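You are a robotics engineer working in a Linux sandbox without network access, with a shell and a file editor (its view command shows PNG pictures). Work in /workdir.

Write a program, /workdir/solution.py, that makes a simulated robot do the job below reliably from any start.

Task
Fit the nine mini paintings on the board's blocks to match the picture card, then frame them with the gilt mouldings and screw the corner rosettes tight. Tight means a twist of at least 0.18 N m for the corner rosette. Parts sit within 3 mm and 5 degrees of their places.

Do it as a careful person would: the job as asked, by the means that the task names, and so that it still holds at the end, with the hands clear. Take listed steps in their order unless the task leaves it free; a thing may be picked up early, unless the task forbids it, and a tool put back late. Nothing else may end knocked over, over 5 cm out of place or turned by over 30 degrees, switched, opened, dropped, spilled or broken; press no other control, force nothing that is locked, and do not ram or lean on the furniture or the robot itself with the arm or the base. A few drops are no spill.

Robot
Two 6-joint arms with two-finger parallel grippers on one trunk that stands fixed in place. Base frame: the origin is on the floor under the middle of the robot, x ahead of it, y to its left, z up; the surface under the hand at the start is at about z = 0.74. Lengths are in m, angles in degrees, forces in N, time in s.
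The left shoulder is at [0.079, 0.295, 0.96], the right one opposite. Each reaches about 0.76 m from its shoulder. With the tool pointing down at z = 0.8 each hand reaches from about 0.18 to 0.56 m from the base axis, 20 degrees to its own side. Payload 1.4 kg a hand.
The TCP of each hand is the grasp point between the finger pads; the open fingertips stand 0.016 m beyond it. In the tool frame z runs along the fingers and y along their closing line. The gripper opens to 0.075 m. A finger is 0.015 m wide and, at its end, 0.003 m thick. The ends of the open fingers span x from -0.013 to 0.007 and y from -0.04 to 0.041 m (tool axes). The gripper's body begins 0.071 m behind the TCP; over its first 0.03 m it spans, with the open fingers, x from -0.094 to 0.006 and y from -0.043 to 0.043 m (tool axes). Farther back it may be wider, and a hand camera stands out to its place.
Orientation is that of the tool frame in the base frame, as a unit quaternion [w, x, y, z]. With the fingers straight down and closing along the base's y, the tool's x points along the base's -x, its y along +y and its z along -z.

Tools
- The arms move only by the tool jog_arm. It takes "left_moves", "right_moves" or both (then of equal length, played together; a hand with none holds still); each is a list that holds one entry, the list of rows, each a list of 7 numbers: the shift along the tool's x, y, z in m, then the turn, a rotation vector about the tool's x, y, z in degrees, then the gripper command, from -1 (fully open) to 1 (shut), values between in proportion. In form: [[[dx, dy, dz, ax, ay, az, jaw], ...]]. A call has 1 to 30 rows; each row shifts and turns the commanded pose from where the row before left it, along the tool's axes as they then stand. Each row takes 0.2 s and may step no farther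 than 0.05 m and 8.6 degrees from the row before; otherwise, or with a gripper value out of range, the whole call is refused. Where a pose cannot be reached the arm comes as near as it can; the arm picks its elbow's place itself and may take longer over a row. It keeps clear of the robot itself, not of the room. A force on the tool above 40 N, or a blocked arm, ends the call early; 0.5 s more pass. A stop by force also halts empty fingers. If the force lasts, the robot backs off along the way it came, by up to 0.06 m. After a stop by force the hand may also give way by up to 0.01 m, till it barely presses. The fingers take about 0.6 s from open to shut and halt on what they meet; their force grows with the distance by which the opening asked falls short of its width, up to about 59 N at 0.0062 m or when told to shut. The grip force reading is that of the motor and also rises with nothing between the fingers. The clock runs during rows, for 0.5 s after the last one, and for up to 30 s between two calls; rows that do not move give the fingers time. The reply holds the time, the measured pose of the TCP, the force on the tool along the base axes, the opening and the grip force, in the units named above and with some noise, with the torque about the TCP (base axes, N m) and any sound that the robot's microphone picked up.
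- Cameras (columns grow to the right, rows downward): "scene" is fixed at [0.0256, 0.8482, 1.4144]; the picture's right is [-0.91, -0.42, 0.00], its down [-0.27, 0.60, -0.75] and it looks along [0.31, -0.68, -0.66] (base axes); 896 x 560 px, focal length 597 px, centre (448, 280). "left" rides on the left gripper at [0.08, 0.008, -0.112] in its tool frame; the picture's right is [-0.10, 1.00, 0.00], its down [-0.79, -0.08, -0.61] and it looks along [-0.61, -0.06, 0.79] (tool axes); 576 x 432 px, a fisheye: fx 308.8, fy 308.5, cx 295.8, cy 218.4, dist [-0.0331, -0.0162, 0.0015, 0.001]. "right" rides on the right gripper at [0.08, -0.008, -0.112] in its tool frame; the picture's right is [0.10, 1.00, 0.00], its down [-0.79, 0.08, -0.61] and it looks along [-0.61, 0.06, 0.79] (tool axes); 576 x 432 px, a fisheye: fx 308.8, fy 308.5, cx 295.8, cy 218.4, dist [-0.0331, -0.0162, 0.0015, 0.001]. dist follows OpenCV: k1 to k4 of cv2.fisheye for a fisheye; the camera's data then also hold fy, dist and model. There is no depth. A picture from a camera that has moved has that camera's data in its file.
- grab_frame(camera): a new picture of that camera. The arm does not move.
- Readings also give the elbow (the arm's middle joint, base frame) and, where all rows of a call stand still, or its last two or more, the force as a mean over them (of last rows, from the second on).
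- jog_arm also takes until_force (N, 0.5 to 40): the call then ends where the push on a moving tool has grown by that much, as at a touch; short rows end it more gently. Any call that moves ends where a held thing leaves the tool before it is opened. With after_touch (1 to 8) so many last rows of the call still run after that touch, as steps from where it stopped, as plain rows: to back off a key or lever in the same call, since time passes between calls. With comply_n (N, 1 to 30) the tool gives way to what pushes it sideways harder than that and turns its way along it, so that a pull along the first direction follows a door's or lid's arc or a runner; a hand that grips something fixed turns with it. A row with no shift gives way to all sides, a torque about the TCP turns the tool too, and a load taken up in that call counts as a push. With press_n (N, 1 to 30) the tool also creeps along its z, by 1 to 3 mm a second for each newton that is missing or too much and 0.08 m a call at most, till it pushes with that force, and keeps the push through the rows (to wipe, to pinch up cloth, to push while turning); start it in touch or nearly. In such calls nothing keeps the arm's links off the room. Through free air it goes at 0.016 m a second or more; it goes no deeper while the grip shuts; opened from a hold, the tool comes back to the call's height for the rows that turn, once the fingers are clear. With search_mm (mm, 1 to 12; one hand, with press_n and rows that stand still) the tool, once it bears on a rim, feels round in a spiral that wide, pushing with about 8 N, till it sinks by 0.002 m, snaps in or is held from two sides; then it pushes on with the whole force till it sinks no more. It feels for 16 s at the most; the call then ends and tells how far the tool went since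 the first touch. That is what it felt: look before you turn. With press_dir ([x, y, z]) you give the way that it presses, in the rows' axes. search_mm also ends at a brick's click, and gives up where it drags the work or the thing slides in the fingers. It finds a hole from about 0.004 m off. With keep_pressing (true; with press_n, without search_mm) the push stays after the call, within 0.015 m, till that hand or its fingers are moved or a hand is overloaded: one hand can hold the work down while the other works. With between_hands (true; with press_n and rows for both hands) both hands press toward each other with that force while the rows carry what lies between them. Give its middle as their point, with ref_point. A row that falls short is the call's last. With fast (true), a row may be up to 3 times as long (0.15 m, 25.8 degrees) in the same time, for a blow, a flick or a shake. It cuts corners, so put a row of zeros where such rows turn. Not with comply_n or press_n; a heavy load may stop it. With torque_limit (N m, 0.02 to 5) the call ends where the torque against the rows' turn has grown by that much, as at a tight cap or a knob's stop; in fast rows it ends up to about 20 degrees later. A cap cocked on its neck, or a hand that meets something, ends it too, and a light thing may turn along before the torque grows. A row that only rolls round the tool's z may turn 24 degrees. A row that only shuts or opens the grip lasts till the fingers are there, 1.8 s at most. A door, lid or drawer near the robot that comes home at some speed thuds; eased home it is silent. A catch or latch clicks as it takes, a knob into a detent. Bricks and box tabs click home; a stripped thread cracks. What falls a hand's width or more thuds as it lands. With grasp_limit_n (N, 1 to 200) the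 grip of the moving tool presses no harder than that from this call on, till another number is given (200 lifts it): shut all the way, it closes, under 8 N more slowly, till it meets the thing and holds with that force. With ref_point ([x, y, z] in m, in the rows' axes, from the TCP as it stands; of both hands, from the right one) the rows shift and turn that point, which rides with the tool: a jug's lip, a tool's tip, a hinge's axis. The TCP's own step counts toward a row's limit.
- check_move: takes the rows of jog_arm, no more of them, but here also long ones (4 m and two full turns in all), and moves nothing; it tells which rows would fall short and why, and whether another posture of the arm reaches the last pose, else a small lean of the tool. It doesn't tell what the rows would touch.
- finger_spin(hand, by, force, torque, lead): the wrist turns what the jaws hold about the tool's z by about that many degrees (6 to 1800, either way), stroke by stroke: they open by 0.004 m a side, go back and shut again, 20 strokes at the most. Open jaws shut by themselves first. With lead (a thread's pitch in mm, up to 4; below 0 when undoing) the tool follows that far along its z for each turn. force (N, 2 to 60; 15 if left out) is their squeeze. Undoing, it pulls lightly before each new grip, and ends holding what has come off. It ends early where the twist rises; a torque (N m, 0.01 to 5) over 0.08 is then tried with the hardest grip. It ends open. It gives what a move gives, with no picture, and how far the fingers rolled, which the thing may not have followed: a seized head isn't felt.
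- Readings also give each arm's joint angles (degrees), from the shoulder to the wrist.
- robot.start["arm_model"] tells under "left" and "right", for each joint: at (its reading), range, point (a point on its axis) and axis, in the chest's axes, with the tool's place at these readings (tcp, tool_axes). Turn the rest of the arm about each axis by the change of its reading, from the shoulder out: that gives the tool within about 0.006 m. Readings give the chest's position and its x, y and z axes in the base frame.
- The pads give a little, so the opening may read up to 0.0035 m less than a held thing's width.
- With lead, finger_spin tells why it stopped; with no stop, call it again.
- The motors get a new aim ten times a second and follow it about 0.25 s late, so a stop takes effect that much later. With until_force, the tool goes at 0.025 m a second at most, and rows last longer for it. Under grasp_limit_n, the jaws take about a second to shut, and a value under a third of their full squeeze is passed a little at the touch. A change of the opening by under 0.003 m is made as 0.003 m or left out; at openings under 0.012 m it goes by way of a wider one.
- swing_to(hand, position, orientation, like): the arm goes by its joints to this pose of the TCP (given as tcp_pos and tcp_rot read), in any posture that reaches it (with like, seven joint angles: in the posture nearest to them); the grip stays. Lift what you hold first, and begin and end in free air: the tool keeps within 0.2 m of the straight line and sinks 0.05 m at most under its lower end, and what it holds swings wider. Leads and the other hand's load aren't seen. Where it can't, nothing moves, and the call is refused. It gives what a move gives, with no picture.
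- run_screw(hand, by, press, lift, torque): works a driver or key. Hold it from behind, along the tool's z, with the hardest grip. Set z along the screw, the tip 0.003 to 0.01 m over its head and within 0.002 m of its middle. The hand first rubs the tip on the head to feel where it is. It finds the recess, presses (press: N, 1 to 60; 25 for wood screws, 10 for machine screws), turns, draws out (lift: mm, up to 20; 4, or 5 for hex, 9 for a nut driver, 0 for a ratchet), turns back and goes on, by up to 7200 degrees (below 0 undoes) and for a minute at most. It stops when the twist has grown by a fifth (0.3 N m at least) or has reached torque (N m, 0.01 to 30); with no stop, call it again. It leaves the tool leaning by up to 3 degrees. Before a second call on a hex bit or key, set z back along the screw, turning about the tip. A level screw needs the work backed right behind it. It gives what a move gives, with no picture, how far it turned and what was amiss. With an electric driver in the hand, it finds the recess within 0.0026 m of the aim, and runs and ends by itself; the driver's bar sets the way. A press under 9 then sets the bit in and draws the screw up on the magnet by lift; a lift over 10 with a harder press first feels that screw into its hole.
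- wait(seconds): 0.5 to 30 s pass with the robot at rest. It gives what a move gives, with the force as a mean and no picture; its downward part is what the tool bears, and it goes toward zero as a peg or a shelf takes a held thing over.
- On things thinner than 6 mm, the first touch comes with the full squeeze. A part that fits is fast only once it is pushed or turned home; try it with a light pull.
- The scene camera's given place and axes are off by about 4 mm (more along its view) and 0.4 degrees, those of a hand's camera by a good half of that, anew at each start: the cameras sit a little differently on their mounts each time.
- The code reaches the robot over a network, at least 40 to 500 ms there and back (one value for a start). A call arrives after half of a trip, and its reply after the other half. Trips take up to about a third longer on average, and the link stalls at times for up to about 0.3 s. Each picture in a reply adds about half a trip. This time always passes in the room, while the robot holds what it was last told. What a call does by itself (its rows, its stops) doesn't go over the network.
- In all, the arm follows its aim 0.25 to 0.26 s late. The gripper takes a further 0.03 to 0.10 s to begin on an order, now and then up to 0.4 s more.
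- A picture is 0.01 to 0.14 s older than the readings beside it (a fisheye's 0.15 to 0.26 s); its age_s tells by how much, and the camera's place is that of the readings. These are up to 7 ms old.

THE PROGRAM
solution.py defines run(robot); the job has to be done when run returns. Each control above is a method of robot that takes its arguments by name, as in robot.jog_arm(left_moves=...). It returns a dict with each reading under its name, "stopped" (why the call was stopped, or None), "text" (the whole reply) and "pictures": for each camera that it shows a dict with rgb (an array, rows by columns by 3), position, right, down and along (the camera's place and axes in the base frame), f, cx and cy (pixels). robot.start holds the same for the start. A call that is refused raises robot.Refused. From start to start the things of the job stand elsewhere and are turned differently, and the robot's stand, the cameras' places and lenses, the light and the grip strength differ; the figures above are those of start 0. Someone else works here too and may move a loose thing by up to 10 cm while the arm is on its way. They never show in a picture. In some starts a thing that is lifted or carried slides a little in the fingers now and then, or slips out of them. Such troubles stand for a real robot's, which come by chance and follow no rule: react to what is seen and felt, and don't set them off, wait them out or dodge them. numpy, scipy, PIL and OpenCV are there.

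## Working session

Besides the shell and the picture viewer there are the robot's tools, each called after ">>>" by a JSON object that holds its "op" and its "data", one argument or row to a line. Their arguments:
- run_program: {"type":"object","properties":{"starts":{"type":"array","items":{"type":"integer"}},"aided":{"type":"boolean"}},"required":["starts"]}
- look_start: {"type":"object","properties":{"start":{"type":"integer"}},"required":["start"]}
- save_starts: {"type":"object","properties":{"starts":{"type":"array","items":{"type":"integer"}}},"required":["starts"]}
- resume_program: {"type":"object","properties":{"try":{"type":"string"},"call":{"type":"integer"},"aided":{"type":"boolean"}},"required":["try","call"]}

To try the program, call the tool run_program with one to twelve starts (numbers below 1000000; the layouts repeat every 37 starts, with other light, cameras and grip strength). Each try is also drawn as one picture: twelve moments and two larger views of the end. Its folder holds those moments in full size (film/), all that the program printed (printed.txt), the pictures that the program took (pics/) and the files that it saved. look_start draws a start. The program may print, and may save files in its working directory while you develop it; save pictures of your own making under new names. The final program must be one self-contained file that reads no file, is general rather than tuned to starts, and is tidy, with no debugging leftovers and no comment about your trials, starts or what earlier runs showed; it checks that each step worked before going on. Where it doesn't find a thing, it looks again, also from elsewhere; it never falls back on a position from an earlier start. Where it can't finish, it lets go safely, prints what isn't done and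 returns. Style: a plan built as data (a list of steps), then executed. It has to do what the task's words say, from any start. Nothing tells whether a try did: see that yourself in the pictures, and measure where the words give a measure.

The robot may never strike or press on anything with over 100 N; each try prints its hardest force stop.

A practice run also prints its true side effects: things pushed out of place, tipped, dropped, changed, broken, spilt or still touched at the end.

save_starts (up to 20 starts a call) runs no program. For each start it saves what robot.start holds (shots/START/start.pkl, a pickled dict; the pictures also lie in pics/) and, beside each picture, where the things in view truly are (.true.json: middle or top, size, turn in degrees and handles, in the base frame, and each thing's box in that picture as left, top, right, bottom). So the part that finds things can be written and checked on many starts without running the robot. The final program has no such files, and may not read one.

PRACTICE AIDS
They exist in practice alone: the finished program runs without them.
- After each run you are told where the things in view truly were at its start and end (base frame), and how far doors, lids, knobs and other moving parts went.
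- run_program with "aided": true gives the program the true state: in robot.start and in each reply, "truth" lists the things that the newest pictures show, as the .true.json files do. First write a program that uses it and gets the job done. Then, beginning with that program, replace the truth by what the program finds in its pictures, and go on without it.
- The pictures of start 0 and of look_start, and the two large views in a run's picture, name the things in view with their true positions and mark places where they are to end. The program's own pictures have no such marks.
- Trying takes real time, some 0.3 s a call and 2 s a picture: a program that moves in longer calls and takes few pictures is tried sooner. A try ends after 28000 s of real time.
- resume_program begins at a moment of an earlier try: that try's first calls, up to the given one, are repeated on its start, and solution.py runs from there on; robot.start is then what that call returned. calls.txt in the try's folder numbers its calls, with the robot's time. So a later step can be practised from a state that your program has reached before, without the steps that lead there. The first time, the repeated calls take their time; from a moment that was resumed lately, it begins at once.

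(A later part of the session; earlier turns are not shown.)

```bash
cd /workdir; ls; wc -l src/*.py; cat src/f_scene.py
```

```text
dev
pics
runs
shots
solution.py
src
start0
tmp
   109 src/a_geometry.py
   216 src/b_arm.py
   156 src/c_shapes.py
   264 src/d_vision.py
    66 src/e_calibration.py
   380 src/f_scene.py
   182 src/g_room.py
   661 src/h_job.py
    86 src/i_plan.py
  2120 total
# ---------------------------------------------------------------------------------------- scene

GRAIN = 2 * MM
GRID_X, GRID_Y = np.meshgrid(np.arange(550) * GRAIN, np.arange(-450, 451) * GRAIN)


@dataclass(eq=False)
class Part:
    """A part, its pose while it lies at a known spot, and where it was last known to be.
    Once it is fitted, its place is the pose in the board's frame where it belongs."""
    kind: Kind
    front: list
    pose: np.ndarray = None
    last_known: np.ndarray = None
    place: np.ndarray = None
    face_down: bool = False
    sought: bool = False
    checked: bool = False
    tight: bool = False

    @property
    def shape(self):
        return BACKS[self.kind] if self.face_down else self.front

    @property
    def hull(self):
        return apply(self.pose, self.shape[0].hull)

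    @property
    def looks(self):
        return self.shape if self.place is None else {MOULDING: LAID_MOULDING, ROSETTE: SET_ROSETTE}.get(self.kind, self.shape)

    def pattern(self):
        return Pattern(self.shape, 2 * MM if self.kind is ROSETTE else 2.5 * MM, 3)

    def lose(self, near=None):
        self.last_known, self.pose, self.place = self.pose if near is None else near, None, None
        self.sought = self.checked = self.tight = False


def cells_of(points):
    """The columns and rows of the scene's maps at which points lie."""
    cells = np.round(points[..., :2] / GRAIN).astype(np.int32) + np.int32([0, len(GRID_X) // 2])
    return np.clip(cells, 0, np.int32(GRID_X.shape[::-1]) - 1)


def at(chart, points):
    cells = cells_of(points)
    return chart[cells[..., 1], cells[..., 0]]


def blank():
    return np.zeros(GRID_X.shape, np.float32)


def paint(chart, points, value):
    return cv2.fillConvexPoly(chart, cv2.convexHull(cells_of(points)), float(value))


def widened(chart, by):
    size = 2 * round(by / GRAIN) + 1
    return cv2.dilate(chart, cv2.getStructuringElement(cv2.MORPH_ELLIPSE, (size, size)))


def blueness_in(view, height, clear):
    """A map of how blue a view shows the points at some height, and a map of where it shows them."""
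    pixels, eye = view.pixels(np.dstack([GRID_X, GRID_Y, height + 0 * GRID_X])), place_of(view.camera)
    return (np.log(sample(view.rgb, pixels) + 8) @ np.float32([-1, 0, 1]),
            (sample(clear, pixels) > 0) & (np.hypot(GRID_X - eye[0], GRID_Y - eye[1]) < 0.6))


def search_card(view):
    """The rough pose of the framed picture on the card."""
    pattern = Pattern(CARD, 4 * MM, 3)
    planes = [upright(x, 0, TABLE, yaw * DEG - QUARTER) @ CARD_STAND for x in np.arange(0.5, 0.9, 0.025) for yaw in (-9, 0, 9)]
    return max((search(view, [pattern], plane, (0.45, 0.02), [0])[0] for plane in planes), key=lambda match: match[0])[2]


def sight_card(view, guess):
    """The pose of the framed picture on the card near a guess, or None."""
    found = fit(view, CARD, guess, (6 * MM, 12 * MM, 4 * DEG, 2 * DEG))
    found = fit(view, CARD, found.pose, (3 * MM, 8 * MM, 2 * DEG, 1 * DEG))
    return found.pose if found.count > 200 and found.support > 0.8 else None


def read_artworks(views, card):
    """The card's nine artworks, each from the nearest view that shows it whole."""
    sightings, arts = [(view, sight_card(view, card)) for view in views], []
    for row, column in CELLS:
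        tiles = [(view, pose @ shift(-column * TILE_PITCH, row * TILE_PITCH)) for view, pose in sightings if pose is not None]
        tiles.sort(key=lambda tile: norm(place_of(tile[0].camera) - place_of(tile[1])))
        faces = [view.flatten(tile, TILE_HALF, TILE_HALF / 20) for view, tile in tiles]
        arts += [rgb for rgb, usable in faces if usable.mean() > 0.98][:1]
    return arts


def fit_mitres(view, pose, spread, clear):
    """Fits only the ends of a moulding, which may lie farther along it by some spread."""
    return fit_within(view, MITRES, pose, np.diag([spread, 0.5 * MM, 1e-4, 1e-4, 1e-4, 1e-4]), clear)


def shows_face(view, part, pose):
    """Whether a part shows the side that it is taken to: a rosette its red gem or its dark hole, a painting its plain back."""
    def colours(outline, height):
        points = apply(pose, np.c_[outline, [height] * len(outline)])
        return (sample(view.rgb, view.pixels(points)[None])[0] + 8)[view.shows(points) | ~view.shows(points).any()]
    if part.kind is not ROSETTE:
        return not part.face_down or (np.log(colours(np.vstack([disc(0.02, 24), disc(8 * MM, 8)]), 0.012)) @ OPPONENT)[:, 1:].std(0).max() < 0.04
    hole, gem, rim = (np.median(colours(disc(radius, 12), 0.012), 0) for radius in (1.5 * MM, 3.3 * MM, 0.011))
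    is_red = gem[0] / rim[0] > 1.12 * gem[1] / rim[1]
    return not is_red and hole[0] < 0.72 * rim[0] if part.face_down else is_red


class Scene:
    """What is known of the table: where the card, the board and the parts are."""

    def __init__(self):
        self.board = self.board_home = self.working_pose = None
        self.paintings, self.parts = [], []
        self.off_table = blank()
        self.card_relief = np.float32(np.clip((GRID_X - 0.54) * np.tan(60 * DEG), 0, 0.29))  # until the card is found

    def loose(self, kind=None):
        return [part for part in self.parts if part.place is None and kind in (None, part.kind)]

    def lying(self):
        """The loose parts whose pose is known."""
        return [part for part in self.loose() if part.pose is not None]

    def lost(self):
        return [part for part in self.loose() if part.pose is None]

    def unsought(self):
        """The lost parts that have not yet been looked for all over the table."""
        return [part for part in self.lost() if not part.sought]

    def strays(self):
        return [part for part in self.lying() if self.over_board(part.pose)]

    def upturned(self):
        return [part for part in self.lying() if part.face_down]

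    def fitted(self, kind=None):
        return [part for part in self.parts if part.place is not None and kind in (None, part.kind)]

    def rosettes_on(self, place):
        """The rosettes that are fitted over the ends of a moulding's place."""
        return [part for part in self.fitted(ROSETTE) if miss(part.place, place)[0] < 0.15]

    def is_clamped(self, moulding):
        return any(rosette.tight for rosette in self.rosettes_on(moulding.place))

    def place_near(self, part):
        """The free place that a loose part has all but reached, or None."""
        for place in [PAINTING_PLACES[self.paintings.index(part)]] if part.kind is PAINTING else PLACES[part.kind]:
            aside, above, angle = miss(part.pose, self.board @ place)
            if not self.part_at(place) and aside < 0.014 and above < 5 * MM and (part.kind is ROSETTE or angle < 6 * DEG):
                return place
        return None

    def doubt_all(self):
        for part in self.parts:
            part.checked = False

    def part_at(self, place):
        return next((part for part in self.parts if part.place is place), None)

    def set_card(self, card):
        foot = levelled(card @ shift(0, -0.154))
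        across, behind, _ = np.moveaxis(apply(inv(foot), np.dstack([GRID_X, GRID_Y, 0 * GRID_X])), -1, 0)
        self.card_relief = np.float32(np.clip((behind + 0.008) * np.tan(60 * DEG), 0, 0.29) * (abs(across - 0.06) < 0.23))

    def set_board(self, board):
        """Takes in a new pose of the board; what lies on it has gone along."""
        for part in self.parts:
            if part.pose is not None and self.over_board(part.pose):
                part.pose = board @ inv(self.board) @ part.pose
        self.board = board

    def over_board(self, pose):
        return bool(BOARD[0].covers(place_of(inv(self.board) @ pose)[:2], 5 * MM))

    def overlaps_board(self, part, pose):
        return BOARD[0].covers(apply(inv(self.board) @ pose, part.shape[0].hull)[:, :2], -6 * MM).any()

    def set_table(self, views):
        """Finds the table's top: the patch around the board that has the colour next to the board."""
        blueness, shown = map(np.array, zip(*(blueness_in(view, TABLE, view.clear) for view in views)))
        count = shown.sum(0)
        blueness = (blueness * shown).sum(0) / (count + 1e-6)
        board = paint(blank(), apply(self.board, BOARD[0].hull), 1)
        usual = np.median(blueness[(widened(board, 0.06) > widened(board, 0.02)) & (count > 0)])
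        blue = cv2.morphologyEx(np.uint8((blueness > usual - 0.18) & (count > 0)), cv2.MORPH_OPEN, np.ones((9, 9)))
        _, patches = cv2.connectedComponents(blue | np.uint8(widened(board, 0.03)))
        top = (patches == at(patches, place_of(self.board))) & (blue > 0)
        top &= GRID_X > np.median(top.argmax(1)[top.any(1)]) * GRAIN - 4 * MM
        self.off_table = cv2.fillConvexPoly(blank() + 1, cv2.convexHull(np.int32(np.argwhere(top)[:, ::-1])), 0)

    def search_standing(self, views):
        """Where most views show something unknown standing on the table (x across it), or None."""
        open_table, votes, count = widened(self.off_table + self.card_relief, 0.01) == 0, blank(), blank()
        for view in views:
            blueness, shown = blueness_in(view, TABLE + 0.012, self.unhidden(view, None, True))
            shown &= open_table
            if shown.any():
                votes += shown & (blueness < np.median(blueness[shown]) - 0.3)
                count += shown
        _, patches = cv2.connectedComponents(np.uint8((votes >= 3) & (votes > 0.7 * count)))
        sizes = np.bincount(patches.ravel())
        sizes[patches[widened(np.float32(~open_table), GRAIN) > 0]] = 0
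        if sizes.max() < 20:
            return None
        points = np.dstack([GRID_X, GRID_Y])[patches == sizes.argmax()]
        across = np.linalg.eigh(np.cov(points.T))[1][:, 0]
        return upright(*points.mean(0), TABLE, np.arctan2(*across[::-1]))

    def relief(self, without=None):
        """A map of how high things stand over the table."""
        bodies = [] if self.board is None else [apply(self.board, prism.hull) for prism in BOARD + STUDS]
        bodies += [part.hull for part in self.parts if part is not without and part.pose is not None]
        heights = blank()
        for points in sorted(bodies, key=lambda points: points[:, 2].max()):
            paint(heights, points, points[:, 2].max() - TABLE)
        return np.maximum(heights, self.card_relief)

    def unhidden(self, view, without=None, beside_board=False):
        """The usable pixels of a view, less those that other loose parts or rosettes, the hand's load and perhaps the board cover."""
        hulls = [part.hull for part in self.parts if part is not without and part.pose is not None
                 and (part.place is None or part.kind is ROSETTE or beside_board)]
        if view.arm.held not in (None, without):
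            hulls.append(apply(view.hand @ view.arm.load, view.arm.held.shape[0].hull))
        return view.without(hulls + [apply(self.board, BOARD[0].hull)] * beside_board)

    def shape_of(self, parts):
        """Some fitted parts as one shape, in the board's frame."""
        return [prism.moved(levelled(inv(self.board) @ part.pose)) for part in parts for prism in part.looks]

    def sight_board(self, view, spread=3 * MM, guess=None):
        """Measures the board anew in a view; loose mouldings guide the fit only roughly. The fewer edges
        agree, the more a painting's face has to bear it out. Returns whether that worked."""
        guess = self.board if guess is None else guess
        guess, clear = upright(*place_of(guess)[:2], TABLE, yaw_of(guess)), self.unhidden(view)
        shape, height, lean = BOARD + self.shape_of(self.fitted()), 2 * MM, 0.4 * DEG
        firm = shape
        if self.fitted(MOULDING):
            firm, height, lean = self.shape_of(self.fitted(PAINTING)), 0.4 * MM, 0.12 * DEG
        found = fit(view, shape, guess, (spread, height, lean, spread * 5), clear)
        found = fit(view, firm, found.pose, (1.2 * MM, height, lean, 0.4 * DEG), clear)
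        faces = [likeness(view, found.pose @ part.place, [part.front[0].colour])[0, 0] for part in self.fitted(PAINTING)]
        good = found.count >= 60 and found.support > (np.interp(max(faces), (0.4, 0.75), (0.75, 0.4)) if any(faces) else 0.6)
        if good:
            self.set_board(found.pose)
        return good

    def search_board(self, view):
        """Searches a view for the board around its last place. Returns whether it was found."""
        pattern = Pattern(BOARD + self.shape_of(self.fitted()), 3 * MM, 4)
        score, _, pose = search(view, [pattern], self.board @ shift(z=BLOCK_TOP), (0.14, 0.14), np.arange(-40, 41, 4) * DEG)[0]
        return score > 0.25 and self.sight_board(view, 5 * MM, pose @ shift(z=-BLOCK_TOP))

    def sight(self, view, part, guess, spread=5 * MM, height=1.5 * MM, lean=0.3 * DEG):
        """Measures a part near a guess. Returns its fit if the picture bears it out, else None."""
        clear = self.unhidden(view, part, not self.over_board(guess))
        twist = 1e-4 if part.kind is ROSETTE else spread / norm(part.shape[0].outline[0])
        rough = fit(view, part.shape, guess, (spread, height, lean, twist), clear).pose
        if part.kind is MOULDING:
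            rough = max((fit_mitres(view, rough @ shift(along), 8 * MM, clear) for along in (0, -0.02, 0.02)), key=lambda found: found.count).pose
        found = fit(view, part.shape, rough, (1.5 * MM, height, lean, min(twist, 1 * DEG)), clear)
        enough = 0.65
        if part.kind is ROSETTE and self.over_board(guess):  # its rim may be gold on gold
            enough -= 0.25 * (fit(view, part.shape[1:], found.pose, (0.4 * MM, 1e-5, 1e-5, 1e-4), clear).support > 0.8)
        return found if found.count >= 45 * enough and found.support >= enough and found.pose[2, 3] > TABLE - 0.011 else None

    def sits(self, view, part):
        """Whether a view shows a fitted painting on its block, or a rosette on its stud."""
        place = self.board @ part.place
        if part.kind is PAINTING:
            found = self.sight(view, part, place, 2 * MM, 2 * MM, 1.5 * DEG)
            good = found and self.recognise(view, found) is part and np.less(miss(found.pose, place), (2.2 * MM, 4 * MM, 3 * DEG)).all()
        else:
            spread = np.diag([1 * MM, 1 * MM, 4 * MM, 1e-3, 1e-3, 1e-3])
            found = fit_within(view, GEM, place @ shift(z=-5 * MM), spread, view.clear)
            aside, above, _ = miss(found.pose, place)
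            good = found.support > 0.65 and shows_face(view, part, found.pose) and aside < 2.5 * MM and above < 2 * MM
        if good:
            part.pose = found.pose
        return bool(good)

    def gaps(self, view, part):
        """How far outward of its place each end of a laid moulding lies, or None. It goes by
        the paintings and by the edge that the moulding turns away from the camera."""
        clear = view.without([rosette.hull for rosette in self.fitted(ROSETTE)])
        board = fit(view, self.shape_of(self.fitted(PAINTING)), self.board, (1.5 * MM, 1.5 * MM, 0.3 * DEG, 0.5 * DEG), clear).pose
        place = board @ part.place
        edge = INNER_EDGE if place_of(inv(place) @ view.camera)[Y] > 0 else OUTER_EDGE
        found = fit(view, edge, place, (3 * MM, 1e-5, 1e-5, 1.2 * DEG), clear)
        if found.count < 35 or found.support < 0.7:
            return None
        part.pose = self.board @ inv(board) @ found.pose
        return apply(inv(place) @ found.pose, MOULDING_ENDS)[:, Y]

    def recognise(self, view, found):
        """Which painting a fit shows, or None. It turns the fit upright."""
        scores = likeness(view, found.pose, [painting.front[0].colour for painting in self.paintings])
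        index, quarters = np.unravel_index(scores.argmax(), scores.shape)
        found.pose = found.pose @ turn(Z, quarters * QUARTER)
        return self.paintings[index] if scores.max() > 0.6 else None

    def identify(self, view, part, guess, height, lean):
        """Like sight, but it also makes sure which painting it is, and which way round and up a part lies."""
        turns = {PAINTING: range(0, 90, 15), MOULDING: (0, 180), ROSETTE: (0,)}[part.kind]
        fits = [self.sight(view, part, guess @ turn(Z, angle * DEG), 4 * MM, height, lean) for angle in turns]
        fits = [found for found in fits if found and shows_face(view, part, found.pose)]
        if part.kind is MOULDING:
            clear = self.unhidden(view, part, not self.over_board(guess))
            fits = [fit_mitres(view, found.pose, 1 * MM, clear) for found in fits]
            fits = [found for found in fits if found.count >= 12 and found.support > 0.6]
        found = max(fits, key=lambda found: found.count, default=None)
        if found and part.kind is PAINTING and self.recognise(view, found) is not (None if part.face_down else part):
            return None
        return found

    def resting(self, view, part, pose):
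        """Moves a pose along the line of sight until a part would rest there on what is known to lie under it."""
        relief, sight = self.relief(part), place_of(view.camera) - place_of(pose)
        points = np.vstack([part.shape[0].hull * (share, share, 0) for share in (0, 0.4, 0.8)])
        for _ in range(2):
            *slope, height = linprog((0, 0, 1), -points - (0, 0, 1), -at(relief, apply(pose, points)), bounds=[(-0.2, 0.2)] * 2 + [(6 * MM, 1)]).x
            pose = shift(*(TABLE + height - pose[2, 3]) * sight / sight[Z]) @ pose
        return pose @ turn(Y, -slope[X]) @ turn(X, slope[Y]) if height > 6 * MM else pose

    def search_parts(self, views, parts, anyhow=False):
        """Searches views for parts that lie flat on the table, or anyhow on top of something."""
        level, height, lean = (TABLE + 0.02, 5 * MM, 8 * DEG) if anyhow else (TABLE, 1.5 * MM, 0.3 * DEG)
        for kind, least in product((PAINTING, MOULDING, ROSETTE), (0.55, 0.3)):
            for view in views:
                wanted = [part for part in parts if part.kind is kind and part.pose is None]
                models = wanted if kind is PAINTING else wanted[:1]
                middle = place_of(view.camera) - 0.5 * (view.camera[2, 3] - TABLE) * view.hand[:3, 2] / view.hand[2, 2]
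                matches = search(view, [model.pattern() for model in models], shift(*middle[:2], level + 0.01), (0.26, 0.26),
                                 np.multiply(kind.yaws, DEG), 1 if kind is PAINTING else 6, self.unhidden(view)) if models else []
                for score, index, pose in matches:
                    part = wanted[index] if kind is PAINTING else next((part for part in wanted if part.pose is None), None)
                    if part and score > least and not self.taken(pose, kind) and (anyhow or not self.over_board(pose)):
                        guess = pose @ shift(z=-0.01)
                        found = self.identify(view, part, self.resting(view, part, guess) if anyhow else guess, height, lean)
                        if found and not self.taken(found.pose, kind) and (anyhow or not self.overlaps_board(part, found.pose)):
                            part.pose = found.pose
                            self.refine(views, part, height, lean)

    def review(self, view):
        """Measures the board and the loose parts that should be in plain sight, and searches for those that are gone."""
        if view.shows(place_of(self.board)[None]).all() and view.steepness(self.board) > 0.5:
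            self.sight_board(view, 6 * MM)
        for part in self.lying():
            if view.shows(part.hull).all() and view.steepness(part.pose) > 0.5:
                found = self.sight(view, part, part.pose, 4 * MM, 2 * MM, 1 * DEG)
                if found:
                    part.pose = found.pose
                else:
                    part.lose()
        for face_down, anyhow in product((False, True), repeat=2):
            lost = [part for part in self.lost() if part.kind in BACKS or not face_down]
            for part in lost:
                part.face_down = face_down
            self.search_parts([view], lost, anyhow)

    def refine(self, views, part, height, lean):
        """Measures a part again in the view that shows it best."""
        def worth(view):
            return view.shows(part.hull).mean() ** 3 * view.steepness(part.pose) / norm(place_of(view.camera) - place_of(part.pose))
        found = self.identify(max(views, key=worth), part, part.pose, height, lean)
        if found:
            part.pose = found.pose

    def taken(self, pose, kind):
        """Whether this spot is off the table, or the card, another loose part or a fitted part of this kind is there."""
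        return at(self.card_relief + self.off_table, place_of(pose)) > 0.02 or any(
            part.shape[0].covers(place_of(inv(part.pose) @ pose)[:2], 4 * MM)
            for part in self.parts if part.pose is not None and (part.place is None or part.kind is kind))
```

```bash
cd /workdir; cat src/d_vision.py
```

```text
# --------------------------------------------------------------------------------------- vision

OPPONENT = np.array([(0.2, 0.2, 0.2), (0.7, 0, -0.7), (-0.6, 1.2, -0.6)], np.float32).T


@dataclass
class Fit:
    """A pose found in a picture, its covariance, and the number and share of edges that bear it out."""
    pose: np.ndarray
    covariance: np.ndarray
    count: int
    support: float


class View:
    """One picture of a hand camera, with the arm's state at that moment."""

    def __init__(self, arm, picture):
        self.arm, self.joints, self.lens = arm, arm.joints.copy(), picture
        self.rgb = cv2.GaussianBlur(picture["rgb"].astype(np.float32), (0, 0), 0.6)
        rows, columns = np.indices(self.rgb.shape[:2])
        self.clear = (np.hypot((columns - picture["cx"]) / picture["f"], (rows - picture["cy"]) / picture["fy"]) < 0.93
                      ).astype(np.uint8)
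        for points in (finger_points(arm.gap, 1), finger_points(arm.gap, -1), palm_points(arm.gap)):
            self.clear = self.without([apply(self.hand, points)])

    @property
    def hand(self):
        return self.arm.hand_at(self.joints)

    @property
    def camera(self):
        return self.hand @ self.arm.mount()

    def pixels(self, points):
        x, y, z = np.moveaxis(apply(inv(self.camera), points), -1, 0)
        off_axis = np.hypot(x, y) + 1e-12
        angle = np.minimum(np.arctan2(off_axis, z), 1.4)
        scale = angle * np.polyval([*self.lens["dist"][::-1], 1], angle ** 2) / off_axis
        return np.stack([self.lens["f"] * x * scale + self.lens["cx"], self.lens["fy"] * y * scale + self.lens["cy"]], -1)

    def without(self, bodies):
        """The mask of usable pixels, less those that the hulls of these sets of points cover."""
        clear = self.clear.copy()
        for points in bodies:
            corners = points[cv2.convexHull(self.pixels(points).astype(np.float32), returnPoints=False)[:, 0]]
            border = np.linspace(corners, np.roll(corners, -1, 0), 8, axis=1).reshape(-1, 3)
            border = np.round(self.pixels(border)).astype(np.int32)
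            cv2.polylines(cv2.fillPoly(clear, [border], 0), [border], True, 0, 5)
        return clear

    def shows(self, points, hands=None):
        """Whether these points are in plain sight, or would be with the hand in other poses."""
        pixels = self.pixels(points if hands is None else apply(self.hand @ inv(hands), points))
        return sample(self.clear, pixels.reshape(-1, len(points), 2)).reshape(pixels.shape[:-1]) > 0

    def steepness(self, pose):
        """The sine of the angle at which the camera looks down on a place."""
        return unit(place_of(self.camera) - place_of(pose))[2]

    def flatten(self, plane, half, grain, clear=None):
        """The picture as it falls on a plane (columns along its x, rows along its y), and where it is usable."""
        steps = [np.arange(-round(h / grain), round(h / grain) + 1) * grain for h in np.broadcast_to(half, 2)]
        x, y = np.meshgrid(*steps)
        pixels = self.pixels(apply(plane, np.stack([x, y, 0 * x], -1)))
        return sample(self.rgb, pixels), sample(self.clear if clear is None else clear, pixels).astype(np.float32)


def sample(image, pixels):
    return cv2.remap(image, pixels.astype(np.float32), None, cv2.INTER_LINEAR)


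def contrasts(rgb, usable, width):
    """Local colour contrast: it hardly depends on exposure, colour cast or shade."""
    def mean(sigma):
        return cv2.GaussianBlur(logs, (0, 0), sigma) / (cv2.GaussianBlur(usable, (0, 0), sigma)[..., None] + 1e-4)
    logs = np.log(rgb + 8) @ OPPONENT * usable[..., None]
    contrast = 5 * (mean(0.6) - mean(width))
    return contrast / np.sqrt(1 + (contrast ** 2).sum(-1, keepdims=True)) * usable[..., None]


class Pattern:
    """What a thing looks like from above, for finding it roughly anywhere on a plane."""

    def __init__(self, shape, grain, width):
        self.outline, self.grain, self.width = shape[0].outline, grain, width
        self.reach = int(norm(shape[0].outline, axis=1).max() / grain + 2 * width)
        size = 8 * self.reach + 1
        rgb, self.footprint = np.full((size, size, 3), shape[0].ground or BLUE, np.float32), np.zeros((size, size), np.float32)
        for prism in shape:
            corners = np.round(prism.outline / grain * 4).astype(np.int32) + 4 * self.reach
            cv2.fillPoly(self.footprint, [corners], 1)
            if prism.ground:
                cv2.fillPoly(rgb, [corners], prism.colour)
            else:
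                warp = cv2.getAffineTransform(np.float32(box(0.5, None, 0.5, 0.5)[:3] * (len(prism.colour) - 1)), np.float32(corners[:3]))
                cv2.warpAffine(prism.colour, warp, (size, size), rgb, borderMode=cv2.BORDER_TRANSPARENT)
        rgb = cv2.GaussianBlur(rgb, (0, 0), 1.5)[::4, ::4]
        self.footprint = cv2.dilate(self.footprint[::4, ::4], np.ones((2 * int(width) + 1,) * 2))
        self.contrasts = contrasts(rgb, np.ones_like(self.footprint), width) * self.footprint[..., None]

    def turned(self, yaw):
        warp = cv2.getRotationMatrix2D((self.reach, self.reach), -yaw / DEG, 1)
        return [cv2.warpAffine(layer, warp, self.footprint.shape) for layer in (self.contrasts, self.footprint)]


def search(view, patterns, plane, half, yaws, most=1, clear=None):
    """The best matches of each pattern on a plane: (score up to 1, pattern's index, pose on the plane)."""
    grain, reach = patterns[0].grain, patterns[0].reach
    seen = contrasts(*view.flatten(plane, np.add(half, reach * grain), grain, clear), patterns[0].width)
    scores = np.zeros((len(patterns), len(yaws), seen.shape[0] - 2 * reach, seen.shape[1] - 2 * reach), np.float32)
    for k, yaw in enumerate(yaws):
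        turned = [pattern.turned(yaw) for pattern in patterns]
        energy = cv2.matchTemplate((seen ** 2).sum(-1), turned[0][1], cv2.TM_CCORR)
        for index, (wanted, _) in enumerate(turned):
            scores[index, k] = 2 * cv2.matchTemplate(seen, wanted, cv2.TM_CCORR) / (energy + (wanted ** 2).sum())
    matches = []
    for index, score in enumerate(scores):
        best = score.max(0)
        for _ in range(most):
            row, column = np.unravel_index(best.argmax(), best.shape)
            x, y = (np.array([column, row]) - np.array(best.shape[::-1]) // 2) * grain
            pose = upright(x, y, 0, yaws[score[:, row, column].argmax()])
            matches.append((float(best[row, column]), index, plane @ pose))
            taken = 1.8 * patterns[index].outline @ pose[:2, :2].T / grain + (column, row)
            cv2.fillPoly(best, [np.round(taken).astype(np.int32)], -1)
    return sorted(matches, key=lambda match: -match[0])


def visible_edges(shape, eye):
    """Edge points that an eye sees, their outward directions and the colour steps across them (0: any)."""
    edges = []
    for index, prism in enumerate(shape):
        points, outward, sides = prism.rim
        bottoms, tops, dark = (np.broadcast_to(value, len(prism.outline))[sides] for value in (prism.bottom, prism.top, prism.dark_sides))
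        facing = ((eye[:2] - points) * outward[:, :2]).sum(1) > 0
        steps, shown = 0 * outward, sides >= 0
        if prism.ground:
            change = np.log(np.broadcast_to(np.add(prism.ground, 8), (len(prism.outline), 3))[sides] / np.add(prism.colour, 8))
            steps, shown = change - 0.7 * change.mean(1, keepdims=True), change.any(1)
            steps /= (steps * change).sum(1, keepdims=True) + 1e-9
        for heights, chosen in ((np.where(facing, bottoms, tops), shown), (tops, shown & facing & dark)):
            edges.append(np.c_[points, heights, outward, steps, [index] * len(points)][chosen])
    edges = np.vstack(edges)
    for index, prism in enumerate(shape):
        below = np.flatnonzero((edges[:, 2] < np.min(prism.top) - 0.5 * MM) & (edges[:, 9] != index) & np.less(prism.bottom, prism.top).all())
        points = edges[below, :3]
        through = points + (eye - points) * ((np.min(prism.top) - points[:, 2:]) / (eye[2] - points[:, 2:]))
        edges = np.delete(edges, below[prism.covers(np.linspace(points, through, 4)[1:, :, :2], 1.5 * MM).any(0)], 0)
    return np.split(edges[:, :9], 3, axis=1)


class Probes:
    """The picture along short lines across the edges of a shape at a supposed pose."""

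    def __init__(self, view, shape, pose, clear, length):
        points, outward, steps = visible_edges(shape, apply(inv(pose), place_of(view.camera)))
        pixels = view.pixels(apply(pose, points))
        along, out = (view.pixels(apply(pose, points + 1e-4 * way)) - pixels for way in (np.cross((0, 0, 1), outward), outward))
        across = unit(along[:, ::-1] * (1, -1))
        across *= np.sign((across * out).sum(1))[:, None]
        self.tolerance = np.hypot(1, 0.5 * MM * (across * out).sum(1) / 1e-4)
        self.offsets = np.arange(-length, length + 0.25, 0.5)
        lines = pixels[:, None] + across[:, None] * np.arange(-length - 2, length + 2.25, 0.5)[:, None]
        colours, usable = sample(view.rgb, lines) + 8, sample(clear, lines)
        usable = usable[:, 2:-6] * usable[:, 6:-2]
        self.slopes = np.stack([((view.pixels(apply(pose @ motion(1e-6 * way), points)) - pixels) * across).sum(1) / 1e-6
                                for way in np.eye(6)], 1)
        change = np.log(colours[:, 8:] / colours[:, :-8])
        signed = steps.any(1)[:, None]
        strength = np.where(signed, 2 * (change * steps[:, None]).sum(-1), 5 * norm(change @ OPPONENT, axis=-1) - 0.2)
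        self.strength = np.tanh(np.maximum(strength, 0)) * usable
        self.rise = colours[:, 6:-2] - colours[:, 2:-6]
        self.weights = np.where(signed[..., None], steps[:, None], change @ OPPONENT @ OPPONENT.T) / (colours[:, 8:] + colours[:, :-8])
        self.usable = usable[:, len(self.offsets) // 2] > 0

    def score(self, steps):
        """How well the edges would agree with the picture after each of these small motions."""
        index = np.clip(np.round(2 * (steps @ self.slopes.T - self.offsets[0])), 0, len(self.offsets) - 1).astype(int)
        return self.strength[np.arange(len(self.slopes)), index].sum(1)

    def nearest(self, window):
        """The offset of the edge nearest to each line's middle, in pixels, and its strength."""
        lines = np.arange(len(self.slopes))
        peak = (self.strength * np.exp(-(self.offsets / window) ** 2 / 2)).argmax(1)
        rise = np.maximum((self.rise * self.weights[lines, peak][:, None]).sum(-1), 0) ** 2
        offset = self.offsets[peak]
        for _ in range(4):
            near = rise * np.exp(-((self.offsets - offset[:, None]) / 1.5) ** 2 / 2) + 1e-12
            offset = near @ self.offsets / near.sum(1)
        return offset, self.strength[lines, peak] * self.usable


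def fit(view, shape, guess, spread, clear=None):
    """Fits the edges of a lying shape to a picture. Spread says how far off the guess may be:
    sideways, in height (which moves a thing along the line of sight), in lean and in yaw."""
    basis = np.diag(np.array(spread)[[0, 0, 1, 2, 2, 3]])
    sight = unit(apply(inv(guess), place_of(view.camera)))
    basis[:3, 2] = sight / max(sight[2], 0.5) * spread[1]
    return fit_within(view, shape, guess, basis, view.clear if clear is None else clear)


def fit_held(view, shape, load, slide, sink, swing):
    """Fits a shape that the fingers hold: it may have slid and sunk between them, and swung about their closing line."""
    pitch = np.arctan2(load[0, 2], load[2, 2])
    heading = np.round(yaw_of(turn(Y, -pitch) @ load) / QUARTER) * QUARTER
    load = shift(load[0, 3], 0, load[2, 3]) @ turn(Y, pitch) @ turn(Z, heading)
    pinch = inv(load) @ shift(z=PINCH)
    axes = pinch[:3, :3]
    basis = np.block([[axes, np.cross(place_of(pinch), axes.T).T], [0 * axes, axes]])
    return fit_within(view, shape, view.hand @ load, basis * (slide, 0.4 * MM, sink, 0.4 * DEG, swing, 0.4 * DEG), view.clear)


def track_held(view, kind, shape, load):
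    """Follows a held part from its last pose. It takes clear edges to show that it has moved far, or that a painting
    has risen in the fingers: any line behind a painting may pass for its far edge."""
    def worth(found):
        return found.support - 0.05 * (kind is PAINTING) * max(0, (inv(load) - inv(found.pose) @ view.hand)[2, 3] / MM)
    swing = (1 if kind is MOULDING else 3) * DEG
    found = fit_held(view, shape, load, 1.5 * MM, 1 * MM, swing)
    if found.support < 0.95 and kind is PAINTING:
        found = max(found, fit_held(view, shape, load, 1.5 * MM, 1e-5, swing), key=worth)
    if found.support < 0.85:
        moved = fit_held(view, shape, load, 6 * MM, 3.5 * MM, 12 * DEG)
        moved = fit_held(view, shape, inv(view.hand) @ moved.pose, 1.5 * MM, 1 * MM, 3 * DEG)
        found = moved if worth(moved) > max(0.85, found.support + 0.1) else found
    return found


def fit_within(view, shape, guess, basis, clear):
    """Fits a shape's edges to a picture; the basis holds the likely errors of the guess as its columns."""
    prior = inv(basis @ basis.T)
    probes, step = Probes(view, shape, guess, clear, 20), np.zeros(6)
    if probes.usable.sum() < 8:
        return Fit(guess, inv(prior), 0, 0.0)
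    draws = np.vstack([np.random.default_rng(0).normal(size=(400, 6)), np.kron(np.linspace(-2, 2, 16)[:, None], np.eye(6))])
    for scale in (1, 1, 0.6, 0.4, 0.25, 0.15):
        steps = np.vstack([step, step + scale * draws @ basis.T])
        step = steps[(probes.score(steps) - 0.01 * probes.usable.sum() * ((steps @ prior) * steps).sum(1)).argmax()]
        draws = np.roll(draws, 1, axis=1)
    pose = guess @ motion(step)
    for window in (4, 3, 2, 1.5, 1.5, 1.5):
        probes = Probes(view, shape, pose, clear, 8)
        offset, strength = probes.nearest(window)
        drift, step = step_of(inv(guess) @ pose), np.zeros(6)
        for _ in range(3):
            weights = strength ** 2 / (1 + ((offset - probes.slopes @ step) / (0.4 * window)) ** 2) ** 2
            covariance = inv(probes.slopes.T * weights @ probes.slopes + prior)
            step = covariance @ (probes.slopes.T * weights @ offset - prior @ drift)
        pose = pose @ motion(step)
    count = int(((abs(offset - probes.slopes @ step) < probes.tolerance) & (strength > 0.4)).sum())
    return Fit(pose, covariance, count, count / max(probes.usable.sum(), 1))


def likeness(view, pose, arts):
    """How like each artwork (rows) a painting's face is, turned by each number of quarters (columns)."""
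    def features(rgb):
        logs = cv2.GaussianBlur(np.log(rgb[3:-3, 3:-3] + 8) @ OPPONENT, (0, 0), 1.2)[seen]
        return unit((logs - logs.mean(0)).ravel())
    face, usable = view.flatten(pose @ shift(z=0.012), 0.025, 0.05 / (len(arts[0]) - 1))
    seen = usable[3:-3, 3:-3] > 0
    if seen.mean() < 0.6:
        return np.zeros((len(arts), 4))
    return np.array([[features(np.rot90(art, -quarters)) for quarters in range(4)] for art in arts]) @ features(face)
```

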